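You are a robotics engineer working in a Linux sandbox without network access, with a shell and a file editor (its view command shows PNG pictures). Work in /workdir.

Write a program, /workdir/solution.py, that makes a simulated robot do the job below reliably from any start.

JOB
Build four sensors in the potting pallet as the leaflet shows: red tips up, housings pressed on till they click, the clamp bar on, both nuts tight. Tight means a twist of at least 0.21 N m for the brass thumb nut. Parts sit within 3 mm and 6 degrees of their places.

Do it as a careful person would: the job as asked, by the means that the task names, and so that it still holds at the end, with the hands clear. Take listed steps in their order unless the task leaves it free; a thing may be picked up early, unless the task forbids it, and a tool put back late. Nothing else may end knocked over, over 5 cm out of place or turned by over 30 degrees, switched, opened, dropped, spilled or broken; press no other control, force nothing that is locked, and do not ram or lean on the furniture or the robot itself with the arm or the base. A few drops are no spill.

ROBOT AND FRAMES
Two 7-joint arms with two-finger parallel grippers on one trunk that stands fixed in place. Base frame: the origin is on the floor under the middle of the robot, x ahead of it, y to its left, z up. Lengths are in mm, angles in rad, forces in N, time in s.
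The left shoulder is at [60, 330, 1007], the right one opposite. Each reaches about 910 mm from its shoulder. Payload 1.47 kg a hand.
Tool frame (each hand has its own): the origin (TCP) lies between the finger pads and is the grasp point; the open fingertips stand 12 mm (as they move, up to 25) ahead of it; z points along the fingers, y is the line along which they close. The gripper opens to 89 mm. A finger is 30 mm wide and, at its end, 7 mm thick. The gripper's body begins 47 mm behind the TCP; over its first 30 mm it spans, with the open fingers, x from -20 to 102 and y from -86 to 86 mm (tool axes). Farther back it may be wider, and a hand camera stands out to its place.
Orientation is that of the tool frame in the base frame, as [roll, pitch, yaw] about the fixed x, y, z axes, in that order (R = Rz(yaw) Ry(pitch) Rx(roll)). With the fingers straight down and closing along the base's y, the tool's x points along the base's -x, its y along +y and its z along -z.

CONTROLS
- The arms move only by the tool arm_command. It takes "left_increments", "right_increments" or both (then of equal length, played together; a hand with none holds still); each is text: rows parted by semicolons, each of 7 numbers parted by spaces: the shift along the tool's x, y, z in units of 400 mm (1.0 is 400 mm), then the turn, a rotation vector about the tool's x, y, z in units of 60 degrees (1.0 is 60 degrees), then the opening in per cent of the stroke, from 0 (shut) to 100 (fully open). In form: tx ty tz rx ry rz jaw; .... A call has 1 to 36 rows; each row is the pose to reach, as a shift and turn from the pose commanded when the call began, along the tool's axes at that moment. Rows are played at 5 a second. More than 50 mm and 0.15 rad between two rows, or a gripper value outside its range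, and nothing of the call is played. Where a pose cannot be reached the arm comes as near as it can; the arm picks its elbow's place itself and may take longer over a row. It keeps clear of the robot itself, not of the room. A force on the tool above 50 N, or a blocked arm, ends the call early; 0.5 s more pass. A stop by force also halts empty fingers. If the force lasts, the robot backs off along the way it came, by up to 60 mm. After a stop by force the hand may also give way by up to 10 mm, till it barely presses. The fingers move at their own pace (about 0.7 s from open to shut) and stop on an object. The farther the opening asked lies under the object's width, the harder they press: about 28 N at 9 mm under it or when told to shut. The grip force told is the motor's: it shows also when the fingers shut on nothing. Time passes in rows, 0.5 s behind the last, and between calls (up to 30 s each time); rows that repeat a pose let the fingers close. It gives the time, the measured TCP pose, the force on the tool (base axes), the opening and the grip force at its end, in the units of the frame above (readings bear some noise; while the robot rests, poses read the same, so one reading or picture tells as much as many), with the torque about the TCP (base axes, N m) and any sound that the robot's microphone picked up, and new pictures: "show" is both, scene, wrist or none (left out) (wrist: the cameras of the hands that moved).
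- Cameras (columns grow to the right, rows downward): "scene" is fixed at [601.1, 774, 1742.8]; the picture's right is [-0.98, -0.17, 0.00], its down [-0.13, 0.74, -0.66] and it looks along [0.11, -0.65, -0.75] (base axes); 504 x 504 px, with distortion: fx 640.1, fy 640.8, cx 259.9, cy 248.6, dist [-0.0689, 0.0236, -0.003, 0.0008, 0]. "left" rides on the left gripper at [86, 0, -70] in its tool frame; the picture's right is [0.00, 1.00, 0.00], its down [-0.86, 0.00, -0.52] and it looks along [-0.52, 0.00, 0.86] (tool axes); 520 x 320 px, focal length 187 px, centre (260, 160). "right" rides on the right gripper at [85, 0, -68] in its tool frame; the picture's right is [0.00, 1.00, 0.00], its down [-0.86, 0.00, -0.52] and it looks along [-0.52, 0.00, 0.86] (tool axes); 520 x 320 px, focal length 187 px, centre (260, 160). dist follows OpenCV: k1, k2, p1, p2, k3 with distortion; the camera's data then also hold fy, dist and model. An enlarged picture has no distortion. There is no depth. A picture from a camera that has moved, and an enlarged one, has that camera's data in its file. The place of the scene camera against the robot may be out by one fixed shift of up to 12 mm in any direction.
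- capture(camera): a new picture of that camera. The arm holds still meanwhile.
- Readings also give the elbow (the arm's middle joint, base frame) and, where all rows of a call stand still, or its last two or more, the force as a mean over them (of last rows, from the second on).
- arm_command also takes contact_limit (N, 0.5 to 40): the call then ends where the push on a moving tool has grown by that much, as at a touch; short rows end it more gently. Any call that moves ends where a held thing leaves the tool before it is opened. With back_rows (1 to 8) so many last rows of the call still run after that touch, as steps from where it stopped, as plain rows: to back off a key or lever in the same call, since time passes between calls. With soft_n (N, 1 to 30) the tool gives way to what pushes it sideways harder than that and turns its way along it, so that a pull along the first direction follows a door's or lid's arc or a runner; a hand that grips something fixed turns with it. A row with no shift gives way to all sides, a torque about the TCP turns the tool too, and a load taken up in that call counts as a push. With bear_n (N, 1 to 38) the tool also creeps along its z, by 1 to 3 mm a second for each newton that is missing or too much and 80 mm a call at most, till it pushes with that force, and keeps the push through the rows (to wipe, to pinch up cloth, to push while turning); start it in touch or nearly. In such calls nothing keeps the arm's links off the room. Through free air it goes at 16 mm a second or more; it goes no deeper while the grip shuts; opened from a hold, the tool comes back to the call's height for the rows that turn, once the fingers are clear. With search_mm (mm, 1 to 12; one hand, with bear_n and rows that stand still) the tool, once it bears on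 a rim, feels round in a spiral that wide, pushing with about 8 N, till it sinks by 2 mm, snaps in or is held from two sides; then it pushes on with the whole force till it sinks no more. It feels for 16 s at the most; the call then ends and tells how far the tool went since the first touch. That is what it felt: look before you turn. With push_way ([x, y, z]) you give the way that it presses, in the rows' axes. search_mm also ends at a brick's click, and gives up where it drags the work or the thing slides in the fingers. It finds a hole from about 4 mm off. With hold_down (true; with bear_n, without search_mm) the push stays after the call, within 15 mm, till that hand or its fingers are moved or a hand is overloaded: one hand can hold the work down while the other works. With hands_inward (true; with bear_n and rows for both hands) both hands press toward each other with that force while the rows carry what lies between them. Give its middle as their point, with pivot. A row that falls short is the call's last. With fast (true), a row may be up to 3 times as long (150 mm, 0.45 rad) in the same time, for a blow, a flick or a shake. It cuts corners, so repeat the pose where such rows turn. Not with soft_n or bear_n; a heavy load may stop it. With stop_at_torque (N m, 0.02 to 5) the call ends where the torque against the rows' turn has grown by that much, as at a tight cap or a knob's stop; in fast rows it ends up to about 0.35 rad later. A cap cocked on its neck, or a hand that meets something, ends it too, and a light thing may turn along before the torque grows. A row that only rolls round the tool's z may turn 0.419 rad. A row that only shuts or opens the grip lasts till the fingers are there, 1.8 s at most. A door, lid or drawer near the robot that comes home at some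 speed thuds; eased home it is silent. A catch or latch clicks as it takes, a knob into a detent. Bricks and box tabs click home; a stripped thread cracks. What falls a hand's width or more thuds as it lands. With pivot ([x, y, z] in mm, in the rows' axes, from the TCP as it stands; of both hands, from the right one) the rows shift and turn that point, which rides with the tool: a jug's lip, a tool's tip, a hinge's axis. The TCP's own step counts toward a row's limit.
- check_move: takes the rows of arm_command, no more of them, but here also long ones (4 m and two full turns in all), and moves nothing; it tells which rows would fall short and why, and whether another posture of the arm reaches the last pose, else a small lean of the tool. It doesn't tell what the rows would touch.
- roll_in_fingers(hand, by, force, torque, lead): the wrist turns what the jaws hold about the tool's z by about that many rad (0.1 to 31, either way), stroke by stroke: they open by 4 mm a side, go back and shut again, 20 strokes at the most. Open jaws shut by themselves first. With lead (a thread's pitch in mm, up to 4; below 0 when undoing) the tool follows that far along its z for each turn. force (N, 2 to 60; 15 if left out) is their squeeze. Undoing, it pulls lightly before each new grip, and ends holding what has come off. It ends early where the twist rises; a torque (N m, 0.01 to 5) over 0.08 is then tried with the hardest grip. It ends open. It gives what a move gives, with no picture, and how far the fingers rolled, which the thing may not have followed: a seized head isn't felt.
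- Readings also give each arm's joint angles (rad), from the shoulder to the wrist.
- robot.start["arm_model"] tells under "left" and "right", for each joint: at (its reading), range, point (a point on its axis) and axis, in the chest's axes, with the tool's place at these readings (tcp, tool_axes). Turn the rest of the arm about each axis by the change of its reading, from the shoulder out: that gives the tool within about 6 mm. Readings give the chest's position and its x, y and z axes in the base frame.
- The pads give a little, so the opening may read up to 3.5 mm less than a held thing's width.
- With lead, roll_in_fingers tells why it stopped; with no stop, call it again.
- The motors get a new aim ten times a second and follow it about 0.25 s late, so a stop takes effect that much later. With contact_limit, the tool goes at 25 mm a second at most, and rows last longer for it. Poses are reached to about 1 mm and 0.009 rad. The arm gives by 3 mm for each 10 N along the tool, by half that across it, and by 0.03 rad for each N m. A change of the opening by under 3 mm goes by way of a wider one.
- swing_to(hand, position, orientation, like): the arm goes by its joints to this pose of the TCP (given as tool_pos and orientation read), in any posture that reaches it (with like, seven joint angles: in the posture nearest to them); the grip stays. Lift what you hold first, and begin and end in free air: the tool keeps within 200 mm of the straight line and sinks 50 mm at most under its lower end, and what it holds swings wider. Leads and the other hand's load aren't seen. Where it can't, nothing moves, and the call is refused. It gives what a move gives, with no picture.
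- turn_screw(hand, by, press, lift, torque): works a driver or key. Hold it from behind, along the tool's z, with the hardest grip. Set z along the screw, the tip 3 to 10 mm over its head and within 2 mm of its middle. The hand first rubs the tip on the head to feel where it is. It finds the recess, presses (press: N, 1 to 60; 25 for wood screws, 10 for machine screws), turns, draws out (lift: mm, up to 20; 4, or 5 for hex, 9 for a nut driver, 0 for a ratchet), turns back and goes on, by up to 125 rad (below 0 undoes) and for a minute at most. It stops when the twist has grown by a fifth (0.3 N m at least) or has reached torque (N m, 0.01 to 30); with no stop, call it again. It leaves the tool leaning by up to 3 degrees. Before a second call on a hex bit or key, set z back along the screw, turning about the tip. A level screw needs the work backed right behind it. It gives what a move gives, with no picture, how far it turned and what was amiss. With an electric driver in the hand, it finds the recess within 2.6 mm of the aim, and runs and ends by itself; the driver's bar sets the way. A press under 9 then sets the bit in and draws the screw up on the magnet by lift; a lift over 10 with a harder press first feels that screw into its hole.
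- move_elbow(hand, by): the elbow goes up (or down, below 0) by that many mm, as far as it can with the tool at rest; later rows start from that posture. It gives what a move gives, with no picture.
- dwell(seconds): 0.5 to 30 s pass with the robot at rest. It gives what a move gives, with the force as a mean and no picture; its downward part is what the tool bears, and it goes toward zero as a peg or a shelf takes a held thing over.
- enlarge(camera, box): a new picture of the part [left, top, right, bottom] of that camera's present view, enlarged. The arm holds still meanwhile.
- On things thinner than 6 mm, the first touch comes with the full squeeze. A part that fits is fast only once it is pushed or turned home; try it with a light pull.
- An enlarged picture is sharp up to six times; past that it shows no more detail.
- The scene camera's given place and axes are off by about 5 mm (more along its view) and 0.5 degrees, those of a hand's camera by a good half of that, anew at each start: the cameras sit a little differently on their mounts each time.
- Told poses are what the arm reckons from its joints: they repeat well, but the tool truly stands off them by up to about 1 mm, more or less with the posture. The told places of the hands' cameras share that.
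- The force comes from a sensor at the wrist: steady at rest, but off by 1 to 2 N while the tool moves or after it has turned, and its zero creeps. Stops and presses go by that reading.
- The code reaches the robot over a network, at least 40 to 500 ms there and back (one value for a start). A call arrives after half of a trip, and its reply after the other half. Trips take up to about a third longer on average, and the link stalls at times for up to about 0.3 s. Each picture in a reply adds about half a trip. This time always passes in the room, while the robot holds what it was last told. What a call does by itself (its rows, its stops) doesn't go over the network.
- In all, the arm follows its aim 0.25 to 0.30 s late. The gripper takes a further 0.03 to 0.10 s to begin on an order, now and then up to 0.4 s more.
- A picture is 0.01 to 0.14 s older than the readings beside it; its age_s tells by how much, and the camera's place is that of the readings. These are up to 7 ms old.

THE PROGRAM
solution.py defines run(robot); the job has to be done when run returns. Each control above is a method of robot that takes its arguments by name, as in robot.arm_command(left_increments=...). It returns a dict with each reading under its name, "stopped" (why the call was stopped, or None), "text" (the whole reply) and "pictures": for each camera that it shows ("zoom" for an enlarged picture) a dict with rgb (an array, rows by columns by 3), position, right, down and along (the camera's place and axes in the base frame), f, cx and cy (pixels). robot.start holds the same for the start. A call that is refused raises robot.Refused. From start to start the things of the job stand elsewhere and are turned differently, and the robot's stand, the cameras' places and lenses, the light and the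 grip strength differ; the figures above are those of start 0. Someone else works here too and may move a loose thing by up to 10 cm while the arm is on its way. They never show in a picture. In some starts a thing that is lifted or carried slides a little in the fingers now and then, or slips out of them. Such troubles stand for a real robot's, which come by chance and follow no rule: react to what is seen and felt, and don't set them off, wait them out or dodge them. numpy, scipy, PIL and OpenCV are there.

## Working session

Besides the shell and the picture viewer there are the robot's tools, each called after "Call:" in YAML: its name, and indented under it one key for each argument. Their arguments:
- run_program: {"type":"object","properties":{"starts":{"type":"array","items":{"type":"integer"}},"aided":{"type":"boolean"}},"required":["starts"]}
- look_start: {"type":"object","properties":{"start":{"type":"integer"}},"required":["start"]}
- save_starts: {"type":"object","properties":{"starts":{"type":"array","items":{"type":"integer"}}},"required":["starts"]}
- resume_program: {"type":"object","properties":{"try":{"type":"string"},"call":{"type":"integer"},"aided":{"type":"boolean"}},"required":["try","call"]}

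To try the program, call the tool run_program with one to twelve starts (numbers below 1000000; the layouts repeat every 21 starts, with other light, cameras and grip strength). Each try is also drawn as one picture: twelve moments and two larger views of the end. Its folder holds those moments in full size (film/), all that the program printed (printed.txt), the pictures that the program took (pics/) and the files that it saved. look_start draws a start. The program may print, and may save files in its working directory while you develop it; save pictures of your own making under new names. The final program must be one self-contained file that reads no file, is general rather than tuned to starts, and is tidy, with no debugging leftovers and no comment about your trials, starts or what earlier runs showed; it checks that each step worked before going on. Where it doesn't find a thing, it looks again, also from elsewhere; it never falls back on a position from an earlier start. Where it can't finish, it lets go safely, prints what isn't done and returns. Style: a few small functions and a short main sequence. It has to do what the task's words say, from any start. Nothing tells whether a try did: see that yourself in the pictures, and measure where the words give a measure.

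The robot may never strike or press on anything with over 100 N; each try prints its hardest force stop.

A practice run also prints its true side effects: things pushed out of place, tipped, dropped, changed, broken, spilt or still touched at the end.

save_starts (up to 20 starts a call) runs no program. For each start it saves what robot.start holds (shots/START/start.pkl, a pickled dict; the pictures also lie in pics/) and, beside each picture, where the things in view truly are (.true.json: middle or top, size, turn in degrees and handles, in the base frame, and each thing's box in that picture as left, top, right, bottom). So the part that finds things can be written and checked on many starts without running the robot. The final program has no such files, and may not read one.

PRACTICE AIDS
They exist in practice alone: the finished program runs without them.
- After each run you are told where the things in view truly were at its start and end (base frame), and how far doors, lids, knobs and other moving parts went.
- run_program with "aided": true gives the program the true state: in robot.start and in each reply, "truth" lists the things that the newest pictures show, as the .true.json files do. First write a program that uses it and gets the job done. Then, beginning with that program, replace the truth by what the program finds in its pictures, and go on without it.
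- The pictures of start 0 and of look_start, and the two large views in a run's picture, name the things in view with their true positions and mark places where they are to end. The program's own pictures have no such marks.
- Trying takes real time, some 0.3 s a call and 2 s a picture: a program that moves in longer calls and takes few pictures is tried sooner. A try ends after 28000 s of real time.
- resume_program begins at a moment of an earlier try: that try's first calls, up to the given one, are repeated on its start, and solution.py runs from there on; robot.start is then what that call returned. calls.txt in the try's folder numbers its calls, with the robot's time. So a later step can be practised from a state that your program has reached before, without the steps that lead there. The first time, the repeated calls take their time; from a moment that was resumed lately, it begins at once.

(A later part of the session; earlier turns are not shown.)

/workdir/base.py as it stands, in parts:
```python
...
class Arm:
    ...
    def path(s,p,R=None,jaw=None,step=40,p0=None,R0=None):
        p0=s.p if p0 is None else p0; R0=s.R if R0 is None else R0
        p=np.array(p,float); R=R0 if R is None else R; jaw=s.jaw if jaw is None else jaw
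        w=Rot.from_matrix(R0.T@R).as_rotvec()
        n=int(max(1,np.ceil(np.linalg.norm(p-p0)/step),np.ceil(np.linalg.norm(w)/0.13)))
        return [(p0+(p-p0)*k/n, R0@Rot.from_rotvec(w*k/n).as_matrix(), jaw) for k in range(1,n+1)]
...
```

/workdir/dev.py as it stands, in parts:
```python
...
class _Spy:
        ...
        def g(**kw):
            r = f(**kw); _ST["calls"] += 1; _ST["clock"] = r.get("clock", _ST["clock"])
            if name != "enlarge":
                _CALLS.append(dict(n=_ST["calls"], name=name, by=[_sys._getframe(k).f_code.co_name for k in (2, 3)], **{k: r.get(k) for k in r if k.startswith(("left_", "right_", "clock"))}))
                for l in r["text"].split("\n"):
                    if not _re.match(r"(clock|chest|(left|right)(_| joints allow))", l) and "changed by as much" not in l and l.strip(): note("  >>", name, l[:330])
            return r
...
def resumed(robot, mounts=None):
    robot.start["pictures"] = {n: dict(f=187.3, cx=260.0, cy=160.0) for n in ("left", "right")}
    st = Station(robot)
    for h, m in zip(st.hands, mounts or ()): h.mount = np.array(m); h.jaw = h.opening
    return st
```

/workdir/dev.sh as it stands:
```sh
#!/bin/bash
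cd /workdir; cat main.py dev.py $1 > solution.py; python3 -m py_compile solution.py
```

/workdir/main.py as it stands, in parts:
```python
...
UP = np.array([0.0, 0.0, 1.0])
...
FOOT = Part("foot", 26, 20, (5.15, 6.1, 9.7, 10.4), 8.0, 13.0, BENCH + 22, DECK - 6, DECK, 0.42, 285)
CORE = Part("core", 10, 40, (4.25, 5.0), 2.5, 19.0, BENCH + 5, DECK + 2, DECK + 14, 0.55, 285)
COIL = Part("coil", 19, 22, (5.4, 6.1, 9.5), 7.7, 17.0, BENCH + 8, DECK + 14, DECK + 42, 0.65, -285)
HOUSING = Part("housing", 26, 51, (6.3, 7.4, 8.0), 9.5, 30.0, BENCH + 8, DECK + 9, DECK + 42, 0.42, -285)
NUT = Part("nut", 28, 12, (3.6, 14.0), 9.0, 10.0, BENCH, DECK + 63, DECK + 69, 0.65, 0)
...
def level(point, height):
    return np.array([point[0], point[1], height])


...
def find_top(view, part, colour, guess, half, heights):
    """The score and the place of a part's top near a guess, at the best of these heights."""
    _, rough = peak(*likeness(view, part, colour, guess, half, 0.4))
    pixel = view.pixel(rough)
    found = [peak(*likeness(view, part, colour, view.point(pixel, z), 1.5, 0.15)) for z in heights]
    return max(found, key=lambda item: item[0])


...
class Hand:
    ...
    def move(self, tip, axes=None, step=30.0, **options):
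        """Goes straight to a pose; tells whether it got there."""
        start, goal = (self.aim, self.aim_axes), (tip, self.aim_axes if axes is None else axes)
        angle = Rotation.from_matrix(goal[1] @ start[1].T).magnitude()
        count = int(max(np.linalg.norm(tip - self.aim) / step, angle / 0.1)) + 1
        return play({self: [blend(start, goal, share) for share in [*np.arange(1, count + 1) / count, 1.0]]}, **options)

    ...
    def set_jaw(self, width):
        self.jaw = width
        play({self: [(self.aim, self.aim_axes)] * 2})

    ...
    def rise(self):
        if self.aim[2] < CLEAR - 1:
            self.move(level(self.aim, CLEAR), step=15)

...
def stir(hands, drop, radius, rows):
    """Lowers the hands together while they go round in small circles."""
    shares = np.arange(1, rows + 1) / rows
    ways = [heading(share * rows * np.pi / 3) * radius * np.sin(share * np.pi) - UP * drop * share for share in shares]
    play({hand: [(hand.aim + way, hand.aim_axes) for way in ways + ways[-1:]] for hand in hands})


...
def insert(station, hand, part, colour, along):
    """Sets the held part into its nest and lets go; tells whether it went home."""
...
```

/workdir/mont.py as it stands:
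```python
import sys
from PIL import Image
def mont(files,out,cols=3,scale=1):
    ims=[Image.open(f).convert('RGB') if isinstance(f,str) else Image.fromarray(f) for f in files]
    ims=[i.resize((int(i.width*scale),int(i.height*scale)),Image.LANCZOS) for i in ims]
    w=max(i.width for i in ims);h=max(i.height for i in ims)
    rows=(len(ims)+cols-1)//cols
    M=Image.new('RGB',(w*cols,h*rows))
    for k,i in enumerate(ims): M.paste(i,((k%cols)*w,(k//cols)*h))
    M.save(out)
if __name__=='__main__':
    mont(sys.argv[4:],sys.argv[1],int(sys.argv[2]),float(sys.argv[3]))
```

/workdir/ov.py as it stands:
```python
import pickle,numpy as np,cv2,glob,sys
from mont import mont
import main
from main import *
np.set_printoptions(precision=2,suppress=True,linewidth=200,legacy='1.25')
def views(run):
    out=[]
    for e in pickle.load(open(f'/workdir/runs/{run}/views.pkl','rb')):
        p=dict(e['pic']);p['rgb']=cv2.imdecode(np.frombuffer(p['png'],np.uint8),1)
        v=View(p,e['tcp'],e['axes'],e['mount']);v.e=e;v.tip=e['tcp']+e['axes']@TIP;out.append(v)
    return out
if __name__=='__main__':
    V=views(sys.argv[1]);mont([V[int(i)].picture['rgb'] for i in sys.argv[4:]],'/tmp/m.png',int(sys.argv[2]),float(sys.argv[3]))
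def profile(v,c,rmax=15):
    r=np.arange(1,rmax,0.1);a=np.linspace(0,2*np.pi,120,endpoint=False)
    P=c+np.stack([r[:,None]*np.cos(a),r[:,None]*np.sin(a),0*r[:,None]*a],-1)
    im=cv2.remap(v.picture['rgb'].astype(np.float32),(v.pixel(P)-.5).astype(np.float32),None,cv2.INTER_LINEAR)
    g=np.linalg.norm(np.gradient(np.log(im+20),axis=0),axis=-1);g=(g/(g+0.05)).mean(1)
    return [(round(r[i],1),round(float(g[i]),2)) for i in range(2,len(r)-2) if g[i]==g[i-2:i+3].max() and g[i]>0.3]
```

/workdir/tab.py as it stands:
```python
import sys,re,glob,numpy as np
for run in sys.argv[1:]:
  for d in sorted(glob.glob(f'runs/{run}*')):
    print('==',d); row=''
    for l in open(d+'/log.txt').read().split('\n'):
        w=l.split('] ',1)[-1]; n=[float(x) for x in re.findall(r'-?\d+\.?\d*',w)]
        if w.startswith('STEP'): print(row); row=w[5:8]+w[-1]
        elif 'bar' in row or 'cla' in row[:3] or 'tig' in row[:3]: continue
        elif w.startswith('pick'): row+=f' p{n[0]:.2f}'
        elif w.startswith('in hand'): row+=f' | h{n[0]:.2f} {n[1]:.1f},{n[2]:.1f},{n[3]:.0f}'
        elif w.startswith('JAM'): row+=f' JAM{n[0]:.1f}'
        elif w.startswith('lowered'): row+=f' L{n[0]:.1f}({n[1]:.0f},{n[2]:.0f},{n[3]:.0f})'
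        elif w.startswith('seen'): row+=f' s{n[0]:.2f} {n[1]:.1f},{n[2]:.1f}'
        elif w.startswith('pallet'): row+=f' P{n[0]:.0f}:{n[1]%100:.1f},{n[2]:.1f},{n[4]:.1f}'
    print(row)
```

```bash
cd /workdir && python3 tab.py 021 | grep -E "==|hou" | cut -c1-260; grep -n -A32 "STEP housing 1" runs/021_start8/log.txt | cut -c1-160;  grep -n -A26 "STEP housing 1" runs/021_start9/log.txt | cut -c1-160
```

```text
== runs/021_start10
hou1 p0.39 p0.41 P6:12.5,19.4,-7.6 | h0.65 0.5,0.4,-1 JAM25.1 L3.8(-1,-1,8) P4:12.3,19.2,-7.6 | h0.66 0.3,0.4,-2 L-2.9(0,0,2) L-3.0(-2,-1,7) P4:12.3,18.7,-7.7 s0.36 -1.7,-1.4
hou2 p0.40 p0.39 p0.39 p0.40 P6:12.4,19.5,-7.7 | h0.54 -1.4,-0.1,-7 L-1.7(-0,-0,3) L-2.6(-3,-1,7) P4:12.4,19.0,-7.6 s0.33 -1.2,0.6
hou3 p0.39
== runs/021_start6
hou1 p0.48 P4:34.8,17.1,-8.5 | h0.69 0.0,0.7,-2 L-1.9(0,-0,2) L-2.6(-2,-2,6) P4:35.2,17.2,-8.5 s0.32 -1.8,-1.3
hou2 p0.42 p0.42 p0.41 p0.43 p0.43 P4:34.8,17.0,-8.5 | h0.58 -0.5,0.5,-2 L-2.5(-0,-0,2) L-3.2(-2,-1,5) P4:35.4,16.7,-8.4 s0.32 -1.2,-0.2
hou3 p0.43 P4:35.4,17.1,-8.4 | h0.62 -0.5,0.3,6 L-1.7(-0,-0,3) L-2.8(-3,-2,7) P4:35.4,16.9,-8.4 s0.03 -1.1,1.8
== runs/021_start7
hou1 p0.40 P4:29.5,18.0,0.8 | h0.67 0.8,0.3,-2 L-1.9(0,0,3) L-2.5(-2,-1,6) P3:29.7,17.7,0.8 s0.35 -1.9,-1.8
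hou2 p0.38 p0.39 P3:29.5,17.4,0.7 | h0.59 0.0,-0.2,-2 L-2.0(0,0,3) L-3.0(-3,-1,6) P3:29.5,17.9,0.7 s0.30 -1.0,-0.8
hou3 p0.39 p0.38
== runs/021_start8
hou1 p0.42 P4:22.6,15.8,13.6 | h0.57 -2.5,-0.9,-1 JAM25.8 L3.6(-3,-2,9) P4:22.9,15.3,13.5 | h0.59 -2.2,-0.9,-1 L4.5(-3,-2,10) P5:23.1,15.1,13.4 | h0.57 -3.4,-1.1,-1 JAM25.5 L3.4(-2,-1,5) p0.42 P4:23.0,15.3,13.5 | h0.63 -0.7,0.4,-1 L-2.0(-1,1,4) L-2.0(-4,-1,8) 
hou2 p0.40 P3:23.1,15.8,13.6 | h0.56 -0.6,0.3,-1 L-1.3(-1,-0,3) L-2.4(-4,-2,8) P3:23.2,15.7,13.6 s0.37 -0.5,-0.3
hou3 p0.35 p0.36 P4:23.5,15.9,13.6 | h0.55 0.0,0.7,-1 L-1.7(-2,-1,3) L-1.7(-4,-2,7) P3:22.9,15.6,13.5 s0.32 -1.2,-0.1
hou4 p0.43 P4:23.0,17.2,13.7 | h0.60 -0.4,0.6,-2 L-2.0(0,-1,2) L-3.2(-2,-2,6) P3:23.2,15.6,13.5 s0.31 -1.5,1.3
== runs/021_start9
hou1 p0.37 p0.39 p0.39 P6:1.6,-8.7,2.7 | h0.63 0.1,-0.5,-2 L2.9(-2,-1,7) P6:1.8,-9.2,2.7 | h0.63 0.5,-0.2,-2 L-2.2(-1,0,3) L-2.6(-2,-1,6) P5:1.5,-9.0,2.7 s0.34 -1.8,-1.9
hou2 p0.37 P5:1.9,-9.0,2.7 | h0.55 -0.6,-0.5,-7 L-2.0(-0,-1,2) L-3.3(-2,-2,6) P4:2.2,-10.1,2.6 s0.33 -1.5,0.4
hou3 p0.37 P5:1.7,-9.0,2.8 | h0.57 1.0,-0.0,-1 L-2.0(-1,-0,3) L-2.8(-4,-2,7) P3:2.0,-9.9,2.6 s0.26 -1.8,1.6
hou4 p0.40 P4:1.7,-9.5,2.7 | h0.61 0.5,-0.3,-2 L-1.9(0,-0,3) L-2.7(-3,-1,7) P3:1.8,-10.0,2.6 s0.31 -1.9,1.1
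110:[376 t642 v76] STEP housing 1
111-[380 t651 v77] pick housing yellow 0.42 [ 786.88 -289.38  799.  ] [1.77 0.36 0.  ] -40.00
112-[383 t658 v77] gripped 25.50 [  0.12  -0.48 -30.03] [-0.1  0.   0. ] 25.60
113-[389 t667 v78] pallet 4 [722.62  15.81 760.  ] 13.58 0.09
114-[392 t671 v79] in hand housing 0.57 [-2.51 -0.86 -1.  ] 25.50
115-[394 t676 v79] JAM 25.81 [-0.2  0.   0.7]
116-[397 t687 v79] lowered 3.64 [-3.3 -2.2  8.8] False
117-[401 t694 v80] pallet 4 [722.86  15.27 760.  ] 13.47 0.21
118-[404 t698 v81] in hand housing 0.59 [-2.18 -0.9  -1.  ] 25.50
119-[407 t708 v81] lowered 4.55 [-3.1 -2.   9.6] False
120-[411 t715 v82] pallet 5 [723.06  15.11 760.  ] 13.45 0.20
121-[414 t719 v83] in hand housing 0.57 [-3.41 -1.07 -1.  ] 25.50
122-[416 t725 v83] JAM 25.49 [-0.2 -0.1  0.5]
123-[419 t735 v83] lowered 3.40 [-2.1 -0.8  4.9] False
124-[420 t737 v83] harder 794.40 [-3.1 -1.7  7.3] False
125-[421 t738 v83] harder 794.30 [-3.7 -2.   8.3] False
126-[422 t740 v83] harder 794.21 [-3.5 -1.8  8.8] False
127-[423 t741 v83] harder 793.94 [-3.3 -1.1 10.3] False
128-[432 t764 v83] AGAIN
129-[438 t772 v85] survey (680, -285) houy:1.34@784,-289,748 houb:1.30@758,-257,748 houy:1.15@703,-190,748 nuty:1.14@603,-110,740 houb:1.09@730,-224,748 nuty:0.
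130-[442 t786 v86] pick housing yellow 0.42 [ 786.06 -288.23  799.  ] [1.78 1.1  0.  ] -45.00
131-[445 t793 v86] gripped 25.50 [ -0.28  -0.37 -30.4 ] [ 0.  -0.3  0. ] 24.80
132-[451 t804 v87] pallet 4 [723.01  15.35 760.  ] 13.52 0.20
133-[454 t808 v88] in hand housing 0.63 [-0.66  0.41 -1.  ] 25.50
134-[457 t818 v88]   >> arm_command heard: snap
135-[457 t818 v88] lowered -1.99 [-0.9  0.8  3.5] True
136-[458 t819 v88] lowered -1.99 [-3.7 -1.4  8.3] True
137-[463 t826 v89] pallet 4 [723.19  15.59 760.  ] 13.57 0.22
138-[464 t826 v90] seen housing 0.32 [-1.05 -1.64  0.  ]
139-[464 t826 v90] STEP housing 2
140-[468 t834 v91] pick housing blue 0.40 [ 759.4  -255.35  799.  ] [1.1  2.11 0.  ] -45.00
141-[471 t841 v91] gripped 25.50 [  0.07   0.32 -30.11] [-0.2  0.2  0.6] 24.70
142-[477 t851 v92] pallet 3 [723.09  15.83 760.  ] 13.60 0.13
109:[375 t557 v76] STEP housing 1
110-[378 t562 v77] pick housing yellow 0.37 [ 639.97 -331.48  799.  ] [-1.07 -1.5  -0.  ] 0.00
111-[381 t569 v77] MISSED
112-[387 t575 v79] survey (680, -285) houy:1.21@641,-330,748 houb:1.13@648,-287,748 houy:1.13@657,-202,748 houb:1.06@652,-246,748
113-[391 t588 v80] pick housing yellow 0.39 [ 657.   -200.95  799.  ] [-0.42  0.93 -0.  ] -25.00
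114-[394 t596 v80] MISSED
115-[400 t602 v82] survey (680, -285) houy:1.20@641,-330,748 houb:1.18@647,-288,748 houy:1.11@657,-202,748 houb:0.97@652,-247,748
116-[403 t615 v83] pick housing yellow 0.39 [ 640.19 -331.51  799.  ] [-0.63 -1.37 -0.  ] 0.00
117-[406 t621 v83] gripped 25.60 [  0.04  -0.08 -29.81] [ 0.  -0.1  0. ] 27.80
118-[412 t629 v84] pallet 6 [701.59  -8.66 760.  ] 2.69 0.28
119-[415 t632 v85] in hand housing 0.63 [ 0.11 -0.45 -2.  ] 25.60
120-[418 t640 v85] lowered 2.92 [-1.9 -0.7  7.1] False
121-[419 t641 v85] harder 795.04 [-1.5 -1.3  8.8] False
122-[420 t642 v85] harder 794.95 [-2.1 -1.5 10.1] False
123-[421 t644 v85] harder 794.86 [-2.5 -2.  12. ] False
124-[422 t645 v85] harder 794.68 [-2.6 -1.9 13. ] False
125-[426 t652 v86] pallet 6 [701.81  -9.19 760.  ] 2.73 0.24
126-[429 t655 v87] in hand housing 0.63 [ 0.51 -0.17 -2.  ] 25.60
127-[432 t663 v87] lowered -2.17 [-0.6  0.2  2.8] False
128-[433 t665 v87]   >> arm_command heard: snap
129-[433 t665 v87] lowered -2.64 [-1.6 -0.7  6.1] True
130-[438 t671 v88] pallet 5 [701.52  -8.97 760.  ] 2.70 0.35
131-[439 t671 v89] seen housing 0.34 [-1.84 -1.86  0.  ]
132-[439 t671 v89] STEP housing 2
133-[442 t675 v90] pick housing blue 0.37 [ 646.83 -286.52  799.  ] [-0.62  1.05  0.  ] 0.00
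134-[445 t681 v90] gripped 25.60 [  1.2    0.61 -24.95] [-1.5 -0.1  6.8] 28.00
135-[450 t687 v91] pallet 5 [701.87  -9.   760.  ] 2.73 0.18
```

```bash
cd /workdir && python3 ov.py 021_start6 3 1 108 109 113 115 104 103 && sed -n 148,163p runs/021_start6/log.txt | cut -c1-200; grep -rhoE "stopped in row.*" runs/01*/log.txt runs/00*/printed.txt | sed 's/[0-9]\+/N/g' | sort | uniq -c | sort -rn | head; python3 tab.py 021 017 | grep -oE "^(foo|cor|coi|hou|fit).*" | awk '{k=substr($1,1,3); for(i=1;i<=NF;i++) if($i ~ /^L/) {v=$i; sub(/\(.*/,"",v); last=v}; a[k]=a[k] " " substr(last,2)} END{for(k in a) print k, a[k]}'
```

```text
[498 t901 v103] pallet 4 [735.37  16.68 760.  ] -8.42 0.09
[499 t901 v104] seen housing 0.32 [-1.21 -0.22  0.  ]
[499 t901 v104] STEP housing 3
[505 t909 v106] survey (680, 285) nuty:1.10@598,89,740 foog:0.76@605,256,740 foog:0.73@653,330,740 foog:0.73@677,368,740 foog:0.71@629,293,740
[511 t924 v108] survey (680, -285) houy:0.92@633,-157,748 houb:0.82@629,-247,740
[514 t936 v109] pick housing blue 0.43 [ 630.12 -245.72  791.  ] [1.12 0.98 0.  ] 0.00
[517 t943 v109] gripped 25.60 [  0.49  -0.21 -29.48] [-0.2 -0.1  0.1] 27.60
[522 t951 v110] pallet 4 [735.4   17.13 760.  ] -8.39 0.09
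[525 t955 v111] in hand housing 0.62 [-0.48  0.26  6.  ] 25.60
[528 t964 v111] lowered -1.70 [-0.5 -0.3  3.1] False
[529 t966 v111]   >> arm_command heard: snap
[529 t966 v111] lowered -2.79 [-3.4 -1.5  7. ] True
[538 t979 v114] pallet 4 [735.36  16.93 760.  ] -8.42 0.07
[539 t979 v115] seen housing 0.03 [-1.14  1.83  0.  ]
[539 t979 v115] AGAIN
[544 t985 v117] survey (680, -285) houy:0.94@634,-156,748
     21 stopped in row N (left hand): the torque grew by the amount asked; the commanded pose is now the measured one
      4 stopped in row N (right hand): the torque grew by the amount asked; the commanded pose is now the measured one
      2 stopped in row N (left hand): the held thing left the tool; the commanded pose is now the measured one
      1 stopped in row N (left hand): the force on the tool changed by as much as was asked; the commanded pose now lies on the row's line, as far along as the tool got [N.N N.N N.N] [N.N N.N N.N]
      1 stopped in row N (left hand): the force on the tool changed by as much as was asked; the commanded pose now lies on the row's line, as far along as the tool got [N.N N.N N.N] [ N.N -N.N  N.N]
fit  -2.7 -2.8 -3.1 -3.6 -3.5 -8.2 -2.9 -3.5
foo  -1.1 -1.1 -0.9 -0.4 0.8 -0.4 -0.4 0.8 0.4 -0.7 0.5 -0.4 -0.5 0.2 -0.2 -0.2 -0.3 -0.1 -0.9 0.1 0.2 0.4 0.2 0.5 0.1 0.3 0.2 -0.0 0.4 0.4 -0.2 -0.2 -0.3 0.0 -0.4 0.3
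cor  -3.3 -2.5 -3.0 -3.3 -2.5 -2.2 -2.2 -3.0 -3.3 -3.3 -3.4 -3.8 -2.4 -2.2 -2.7 -3.4 -3.8 -4.2 -4.0 -3.2 -2.8 -3.1 -2.8 -3.4 -3.4 -2.9 -1.9 -2.3 -4.6 -2.7 -4.1 -2.7 -2.9 -4.0 -3.9 -3.8
hou  -3.0 -2.6 -2.6 -2.6 -3.2 -2.8 -2.5 -3.0 -3.0 -2.0 -2.4 -1.7 -3.2 -2.6 -3.3 -2.8 -2.7 -4.2 -4.3 -3.2 -4.0 -2.4 -1.0 -2.3 -1.5 -3.2 -2.9 -3.4 -3.5
coi  -1.0 -0.8 -1.1 -1.1 -1.5 -0.8 -0.9 -1.0 -0.7 -1.1 -1.0 -0.8 -0.6 -1.0 -0.3 -1.1 -1.1 -2.4 -1.8 -1.5 -2.6 -2.4 -1.3 -2.2 0.0 0.2 0.1 -0.2 -2.4 -15.5 -1.6 -0.8 -1.4 -1.5
```

View /tmp/m.png

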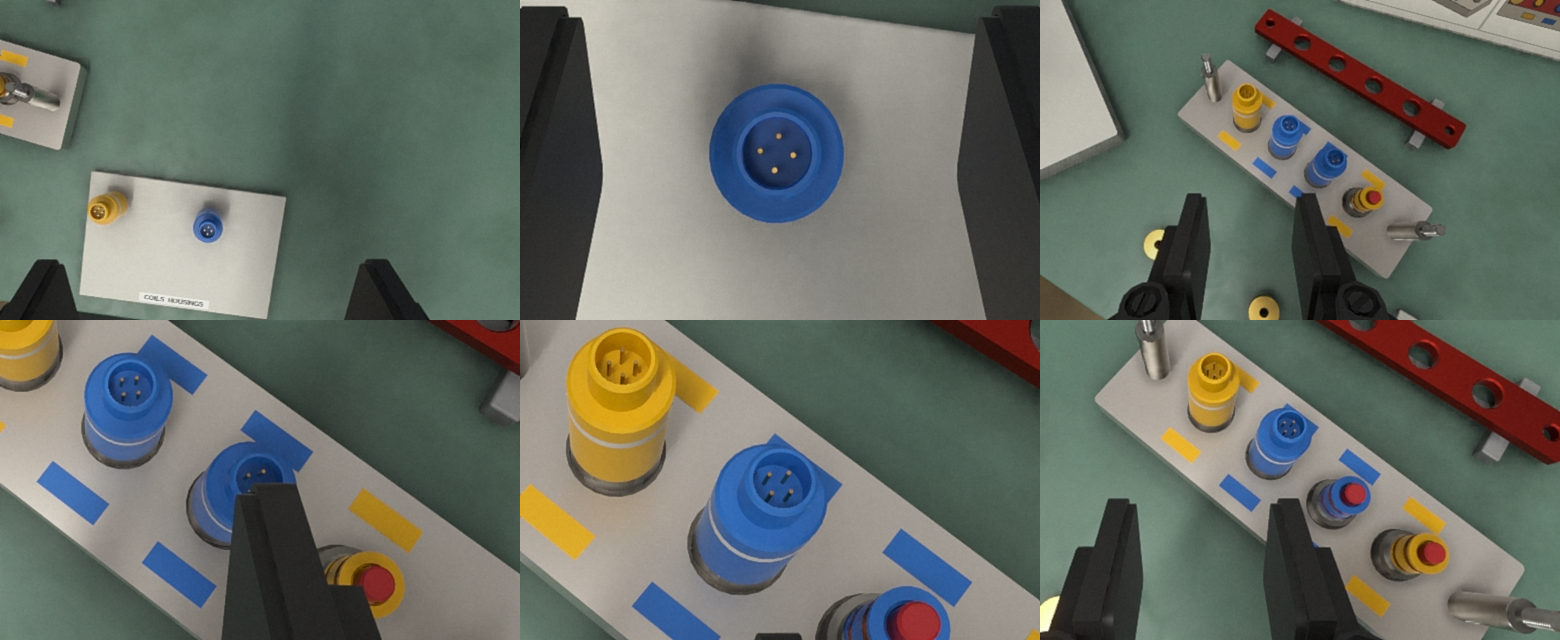

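```bash
cd /workdir
grep calibrated runs/021_start7/log.txt
cat > t10.py <<'E'
def trial(robot):
    st = resumed(robot); h = st.right
    top = np.array([683.02, -245.85, 799.])
    for jaw in (29, 31, 33, 35, 37, 39, 42):
        h.move(level(top, 820)); h.set_jaw(jaw + 6); h.set_jaw(jaw)
        ok = h.move(top - UP * 38, step=3, contact_limit=4)
        print(jaw, ok, h.opening, h.tip - top, h.force)
    h.rise()
E
./dev.sh t10.py
```

```text
[32 t52 v5] calibrated left [8, 8, 8, 8, 8] [ 3.62  1.51 -6.66  0.09 -0.71  0.18  1.22  1.33  1.42  0.21] 0.07
[66 t103 v11] calibrated right [8, 8, 8, 8, 8] [-1.59 -0.53  1.44  0.1   0.3   0.15 -0.42 -0.78  1.25  0.12] 0.04
```

Call:
resume_program:
  try: "021_start7"
  call: 397

```text
start 7: the program ran to its end; ended at 715 s after 29 calls; force stops 0; side effects: none; picture: runs/022_start7/film.png
truly, at the start (base frame, mm): potting pallet middle [729.0, 18.0, 784.0], turned -89.0 degrees; sensor foot middle [679.0, 357.0, 772.0], turned -72.0 degrees; red-tipped core middle [624.0, 339.0, 765.0], turned -72.0 degrees; yellow coil middle [625.0, -237.0, 759.0], turned -99.0 degrees; sensor foot middle [693.0, 315.0, 772.0], turned -72.0 degrees; red-tipped core middle [638.0, 297.0, 765.0], turned -72.0 degrees; blue coil middle [632.0, -193.0, 759.0], turned -99.0 degrees; sensor foot middle [707.0, 274.0, 772.0], turned -72.0 degrees; red-tipped core middle [652.0, 255.0, 765.0], turned -72.0 degrees; blue coil middle [612.0, -324.0, 759.0], turned -99.0 degrees; sensor foot middle [721.0, 232.0, 772.0], turned -72.0 degrees; red-tipped core middle [665.0, 214.0, 765.0], turned -72.0 degrees; yellow coil middle [619.0, -280.0, 759.0], turned -99.0 degrees; clamp bar middle [841.0, 25.0,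 756.0], turned -98.0 degrees; yellow sensor housing middle [670.0, -333.0, 773.0], turned -99.0 degrees; blue sensor housing middle [676.0, -289.0, 773.0], turned -99.0 degrees
truly, at the end (base frame, mm): potting pallet middle [729.0, 18.0, 784.0], turned -89.0 degrees; sensor foot middle [730.0, 39.0, 764.0], turned -93.0 degrees; red-tipped core middle [728.0, 83.0, 782.0], turned -93.0 degrees; sensor foot middle [731.0, -48.0, 764.0], turned -105.0 degrees; red-tipped core middle [731.0, -48.0, 782.0], turned -97.0 degrees; blue coil middle [729.0, 40.0, 785.0], turned -83.0 degrees; sensor foot middle [730.0, -4.0, 764.0], turned -94.0 degrees; red-tipped core middle [730.0, 40.0, 782.0], turned -88.0 degrees; blue coil middle [730.0, -3.0, 785.0], turned -74.0 degrees; sensor foot middle [728.0, 84.0, 764.0], turned -59.0 degrees; red-tipped core middle [730.0, -4.0, 782.0], turned -81.0 degrees; yellow coil middle [731.0, -48.0, 785.0], turned -87.0 degrees; clamp bar middle [841.0, 25.0, 756.0], turned -98.0 degrees; yellow sensor housing middle [728.0, 84.0, 794.0], turned -74.0 degrees; blue sensor housing middle [677.0, -292.0, 773.0], turned -99.0 degrees; blue sensor housing middle [683.0, -246.0, 773.0], turned -99.0 degrees
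29 True 29.3 [ -0.21  -0.31 -37.8 ] [ 0.2 -0.2  0.1]
31 True 31.2 [  0.09  -0.41 -37.5 ] [ 0.  -0.1  0.2]
33 True 33.2 [  0.59  -0.31 -37.9 ] [ 0.3 -0.1 -0.2]
35 False 35.1 [ -0.22  -1.05 -25.1 ] [ 0.  -0.1  1. ]
37 False 37.2 [  0.49   0.1  -25.2 ] [0.1 0.2 0.7]
39 False 39.1 [  0.09   0.1  -25.4 ] [-0.1 -0.1  0.8]
42 False 42.0 [  0.6    0.19 -25.48] [0.  0.1 1.2]
```

```bash
cd /workdir && cp main.py main_v3.py && cat > /tmp/a.py <<'E'
import sys; sys.path.insert(0,'/workdir')
from ov import *
import re
parts={p.name:p for p in (FOOT,CORE,COIL,HOUSING,NUT)}
for run in ['021_start6','021_start8','021_start9','021_start10','017_start0']:
    V=views(run)
    for l in open(f'/workdir/runs/{run}/log.txt'):
        m=re.match(r'\[\d+ t\d+ v(\d+)\] pick (\w+) (\w+)',l)
        if m:
            v=V[int(m[1])];p=parts[m[2]];g=v.e['point']
            hs=np.arange(-10,10.1,2)
            sc=[find_top(v,p,m[3],g,14,[g[2]+h])[0] for h in hs]
            print(run[-2:],p.name,int(g[2]-p.height),int(hs[np.argmax(sc)]),np.array(sc))
E
python3 /tmp/a.py | sort -k2,2 | awk '{c[$2]++; if(c[$2]<=9 || $4>2 || $4<-2) print}'
```

```text
10 coil 747 -4 [0.55 0.56 0.57 0.57 0.56 0.55 0.53 0.49 0.45 0.4  0.35]
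10 coil 747 -6 [0.62 0.63 0.63 0.63 0.62 0.6  0.57 0.54 0.5  0.45 0.4 ]
10 coil 748 -4 [0.54 0.56 0.57 0.57 0.57 0.55 0.53 0.49 0.45 0.4  0.36]
10 coil 748 -6 [0.61 0.62 0.62 0.62 0.61 0.6  0.57 0.55 0.51 0.46 0.41]
t0 coil 748 -10 [0.64 0.63 0.63 0.62 0.6  0.59 0.56 0.54 0.5  0.47 0.42]
t0 coil 748 -10 [0.64 0.63 0.63 0.62 0.6  0.59 0.56 0.54 0.5  0.47 0.43]
t0 coil 748 -6 [0.55 0.56 0.56 0.55 0.55 0.53 0.51 0.47 0.44 0.4  0.37]
t0 coil 748 -8 [0.57 0.57 0.57 0.57 0.56 0.54 0.52 0.49 0.45 0.41 0.37]
t6 coil 747 -4 [0.53 0.54 0.56 0.56 0.56 0.55 0.52 0.49 0.45 0.39 0.36]
t6 coil 747 -6 [0.61 0.63 0.64 0.64 0.63 0.62 0.59 0.57 0.53 0.48 0.43]
t6 coil 748 -4 [0.61 0.63 0.64 0.64 0.64 0.63 0.62 0.59 0.55 0.5  0.45]
t8 coil 748 -4 [0.55 0.57 0.58 0.59 0.59 0.58 0.56 0.52 0.47 0.41 0.38]
t8 coil 748 -6 [0.63 0.65 0.66 0.66 0.65 0.63 0.61 0.57 0.53 0.48 0.43]
t8 coil 748 -6 [0.64 0.65 0.66 0.66 0.65 0.64 0.61 0.58 0.53 0.48 0.43]
t9 coil 748 -6 [0.56 0.57 0.57 0.57 0.55 0.54 0.51 0.48 0.44 0.39 0.36]
t9 coil 748 -6 [0.57 0.58 0.58 0.57 0.56 0.54 0.52 0.49 0.45 0.4  0.36]
t9 coil 748 -8 [0.65 0.65 0.65 0.64 0.62 0.6  0.58 0.55 0.52 0.48 0.43]
t9 coil 748 -8 [0.65 0.66 0.65 0.64 0.63 0.61 0.58 0.55 0.52 0.48 0.43]
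10 core 744 10 [0.47 0.5  0.52 0.54 0.55 0.55 0.56 0.57 0.58 0.59 0.59]
10 core 744 10 [0.47 0.5  0.52 0.54 0.55 0.56 0.56 0.57 0.58 0.58 0.59]
10 core 745 10 [0.46 0.49 0.51 0.53 0.54 0.55 0.55 0.56 0.57 0.57 0.58]
10 core 745 10 [0.51 0.53 0.55 0.57 0.58 0.58 0.59 0.59 0.6  0.6  0.61]
t0 core 745 10 [0.42 0.45 0.47 0.48 0.49 0.5  0.52 0.53 0.55 0.57 0.58]
t0 core 745 10 [0.43 0.45 0.47 0.49 0.5  0.51 0.52 0.54 0.56 0.57 0.59]
t0 core 745 10 [0.45 0.47 0.49 0.51 0.52 0.53 0.54 0.56 0.57 0.59 0.6 ]
t0 core 745 10 [0.45 0.48 0.5  0.51 0.52 0.53 0.53 0.55 0.56 0.58 0.59]
t6 core 745 10 [0.47 0.49 0.52 0.53 0.54 0.55 0.56 0.56 0.57 0.58 0.58]
t6 core 745 10 [0.49 0.51 0.54 0.55 0.57 0.57 0.58 0.58 0.58 0.59 0.59]
t6 core 745 10 [0.53 0.55 0.57 0.59 0.6  0.61 0.61 0.61 0.61 0.61 0.61]
t8 core 744 10 [0.43 0.46 0.48 0.49 0.5  0.51 0.52 0.54 0.56 0.58 0.59]
t8 core 744 10 [0.44 0.46 0.48 0.5  0.51 0.52 0.52 0.54 0.56 0.58 0.6 ]
t8 core 745 10 [0.42 0.44 0.46 0.48 0.49 0.5  0.5  0.52 0.54 0.56 0.58]
t8 core 745 10 [0.43 0.45 0.47 0.49 0.5  0.51 0.51 0.53 0.55 0.57 0.58]
t9 core 745 10 [0.43 0.45 0.47 0.49 0.51 0.52 0.53 0.53 0.54 0.55 0.56]
t9 core 745 10 [0.43 0.45 0.48 0.5  0.51 0.52 0.53 0.54 0.56 0.57 0.58]
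t9 core 745 10 [0.44 0.46 0.48 0.5  0.51 0.52 0.53 0.54 0.56 0.57 0.58]
t9 core 745 10 [0.44 0.46 0.49 0.5  0.51 0.52 0.53 0.55 0.56 0.56 0.57]
10 foot 761 0 [0.45 0.46 0.48 0.52 0.54 0.54 0.52 0.48 0.43 0.4  0.39]
10 foot 762 -2 [0.5  0.53 0.57 0.6  0.62 0.62 0.59 0.54 0.48 0.45 0.43]
10 foot 762 0 [0.42 0.44 0.46 0.49 0.52 0.53 0.51 0.47 0.43 0.4  0.39]
10 foot 762 0 [0.53 0.56 0.6  0.64 0.67 0.68 0.66 0.61 0.55 0.51 0.49]
t0 foot 761 0 [0.26 0.28 0.29 0.32 0.36 0.38 0.38 0.35 0.31 0.27 0.25]
t0 foot 761 0 [0.32 0.33 0.34 0.37 0.41 0.42 0.41 0.38 0.33 0.3  0.29]
t0 foot 762 0 [0.3  0.3  0.32 0.35 0.38 0.4  0.39 0.36 0.32 0.3  0.29]
t0 foot 762 0 [0.44 0.47 0.51 0.56 0.6  0.61 0.58 0.53 0.46 0.43 0.42]
t6 foot 761 0 [0.54 0.56 0.58 0.6  0.62 0.63 0.62 0.58 0.53 0.49 0.47]
10 housing 747 -2 [0.4  0.39 0.39 0.4  0.41 0.4  0.37 0.34 0.31 0.29 0.28]
10 housing 748 -10 [0.45 0.44 0.43 0.44 0.43 0.41 0.38 0.35 0.34 0.34 0.33]
10 housing 748 -2 [0.39 0.38 0.38 0.4  0.4  0.39 0.37 0.33 0.3  0.29 0.27]
10 housing 748 -2 [0.4  0.39 0.39 0.4  0.4  0.39 0.37 0.34 0.31 0.29 0.28]
10 housing 748 -2 [0.4  0.39 0.39 0.4  0.41 0.4  0.37 0.34 0.31 0.3  0.29]
10 housing 748 -2 [0.41 0.39 0.4  0.41 0.41 0.39 0.37 0.34 0.31 0.3  0.28]
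10 housing 748 -4 [0.41 0.4  0.4  0.41 0.41 0.39 0.37 0.33 0.31 0.29 0.27]
t0 housing 747 -6 [0.47 0.47 0.47 0.46 0.45 0.43 0.4  0.38 0.36 0.35 0.34]
t0 housing 748 -4 [0.38 0.39 0.4  0.41 0.4  0.38 0.36 0.33 0.31 0.3  0.29]
t0 housing 748 -4 [0.39 0.4  0.4  0.4  0.4  0.38 0.35 0.33 0.31 0.3  0.3 ]
t0 housing 748 -6 [0.45 0.45 0.45 0.45 0.44 0.42 0.39 0.37 0.34 0.32 0.3 ]
t6 housing 740 4 [0.45 0.43 0.43 0.43 0.43 0.43 0.45 0.46 0.46 0.44 0.42]
t6 housing 747 -4 [0.42 0.42 0.44 0.44 0.44 0.43 0.4  0.38 0.37 0.36 0.36]
t6 housing 748 -4 [0.4  0.4  0.42 0.43 0.43 0.41 0.39 0.35 0.34 0.34 0.33]
t6 housing 748 -4 [0.41 0.41 0.42 0.43 0.43 0.42 0.39 0.36 0.35 0.35 0.34]
t6 housing 748 -4 [0.43 0.42 0.44 0.45 0.45 0.43 0.4  0.39 0.38 0.37 0.36]
t6 housing 748 -4 [0.49 0.48 0.49 0.5  0.5  0.48 0.45 0.42 0.42 0.41 0.4 ]
t8 housing 747 -4 [0.34 0.35 0.36 0.38 0.37 0.35 0.32 0.29 0.27 0.26 0.25]
t8 housing 748 -10 [0.45 0.45 0.44 0.45 0.44 0.42 0.39 0.36 0.34 0.33 0.31]
t8 housing 748 -10 [0.45 0.45 0.44 0.45 0.45 0.43 0.4  0.36 0.34 0.32 0.31]
t8 housing 748 -4 [0.34 0.35 0.37 0.38 0.38 0.36 0.33 0.3  0.27 0.26 0.25]
t8 housing 748 -4 [0.41 0.4  0.4  0.41 0.41 0.4  0.37 0.33 0.31 0.29 0.28]
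t8 housing 748 -4 [0.43 0.43 0.43 0.43 0.43 0.42 0.38 0.35 0.33 0.32 0.3 ]
t9 housing 747 -6 [0.39 0.4  0.4  0.4  0.39 0.37 0.34 0.31 0.28 0.27 0.26]
t9 housing 748 -10 [0.41 0.41 0.41 0.4  0.39 0.37 0.34 0.31 0.29 0.28 0.27]
t9 housing 748 -4 [0.38 0.39 0.4  0.4  0.39 0.37 0.35 0.32 0.29 0.27 0.26]
t9 housing 748 -6 [0.41 0.41 0.42 0.42 0.4  0.39 0.36 0.33 0.3  0.3  0.28]
t9 housing 748 -6 [0.42 0.42 0.42 0.42 0.41 0.39 0.36 0.32 0.3  0.29 0.28]
t9 housing 748 -6 [0.44 0.44 0.44 0.44 0.42 0.4  0.37 0.34 0.32 0.31 0.3 ]
t0 nut 739 -4 [0.53 0.56 0.58 0.59 0.59 0.57 0.55 0.52 0.49 0.47 0.46]
t0 nut 739 -4 [0.59 0.63 0.65 0.66 0.65 0.62 0.6  0.56 0.54 0.51 0.49]
t0 nut 740 -4 [0.38 0.42 0.45 0.46 0.45 0.43 0.41 0.39 0.38 0.36 0.35]
t8 nut 739 -4 [0.45 0.49 0.51 0.52 0.51 0.49 0.47 0.46 0.44 0.42 0.4 ]
t8 nut 740 -4 [0.34 0.36 0.38 0.39 0.39 0.38 0.37 0.36 0.35 0.33 0.32]
t9 nut 740 -4 [0.45 0.49 0.52 0.53 0.53 0.51 0.48 0.45 0.43 0.42 0.41]
t9 nut 740 -4 [0.49 0.54 0.57 0.59 0.59 0.57 0.55 0.51 0.48 0.45 0.43]
```

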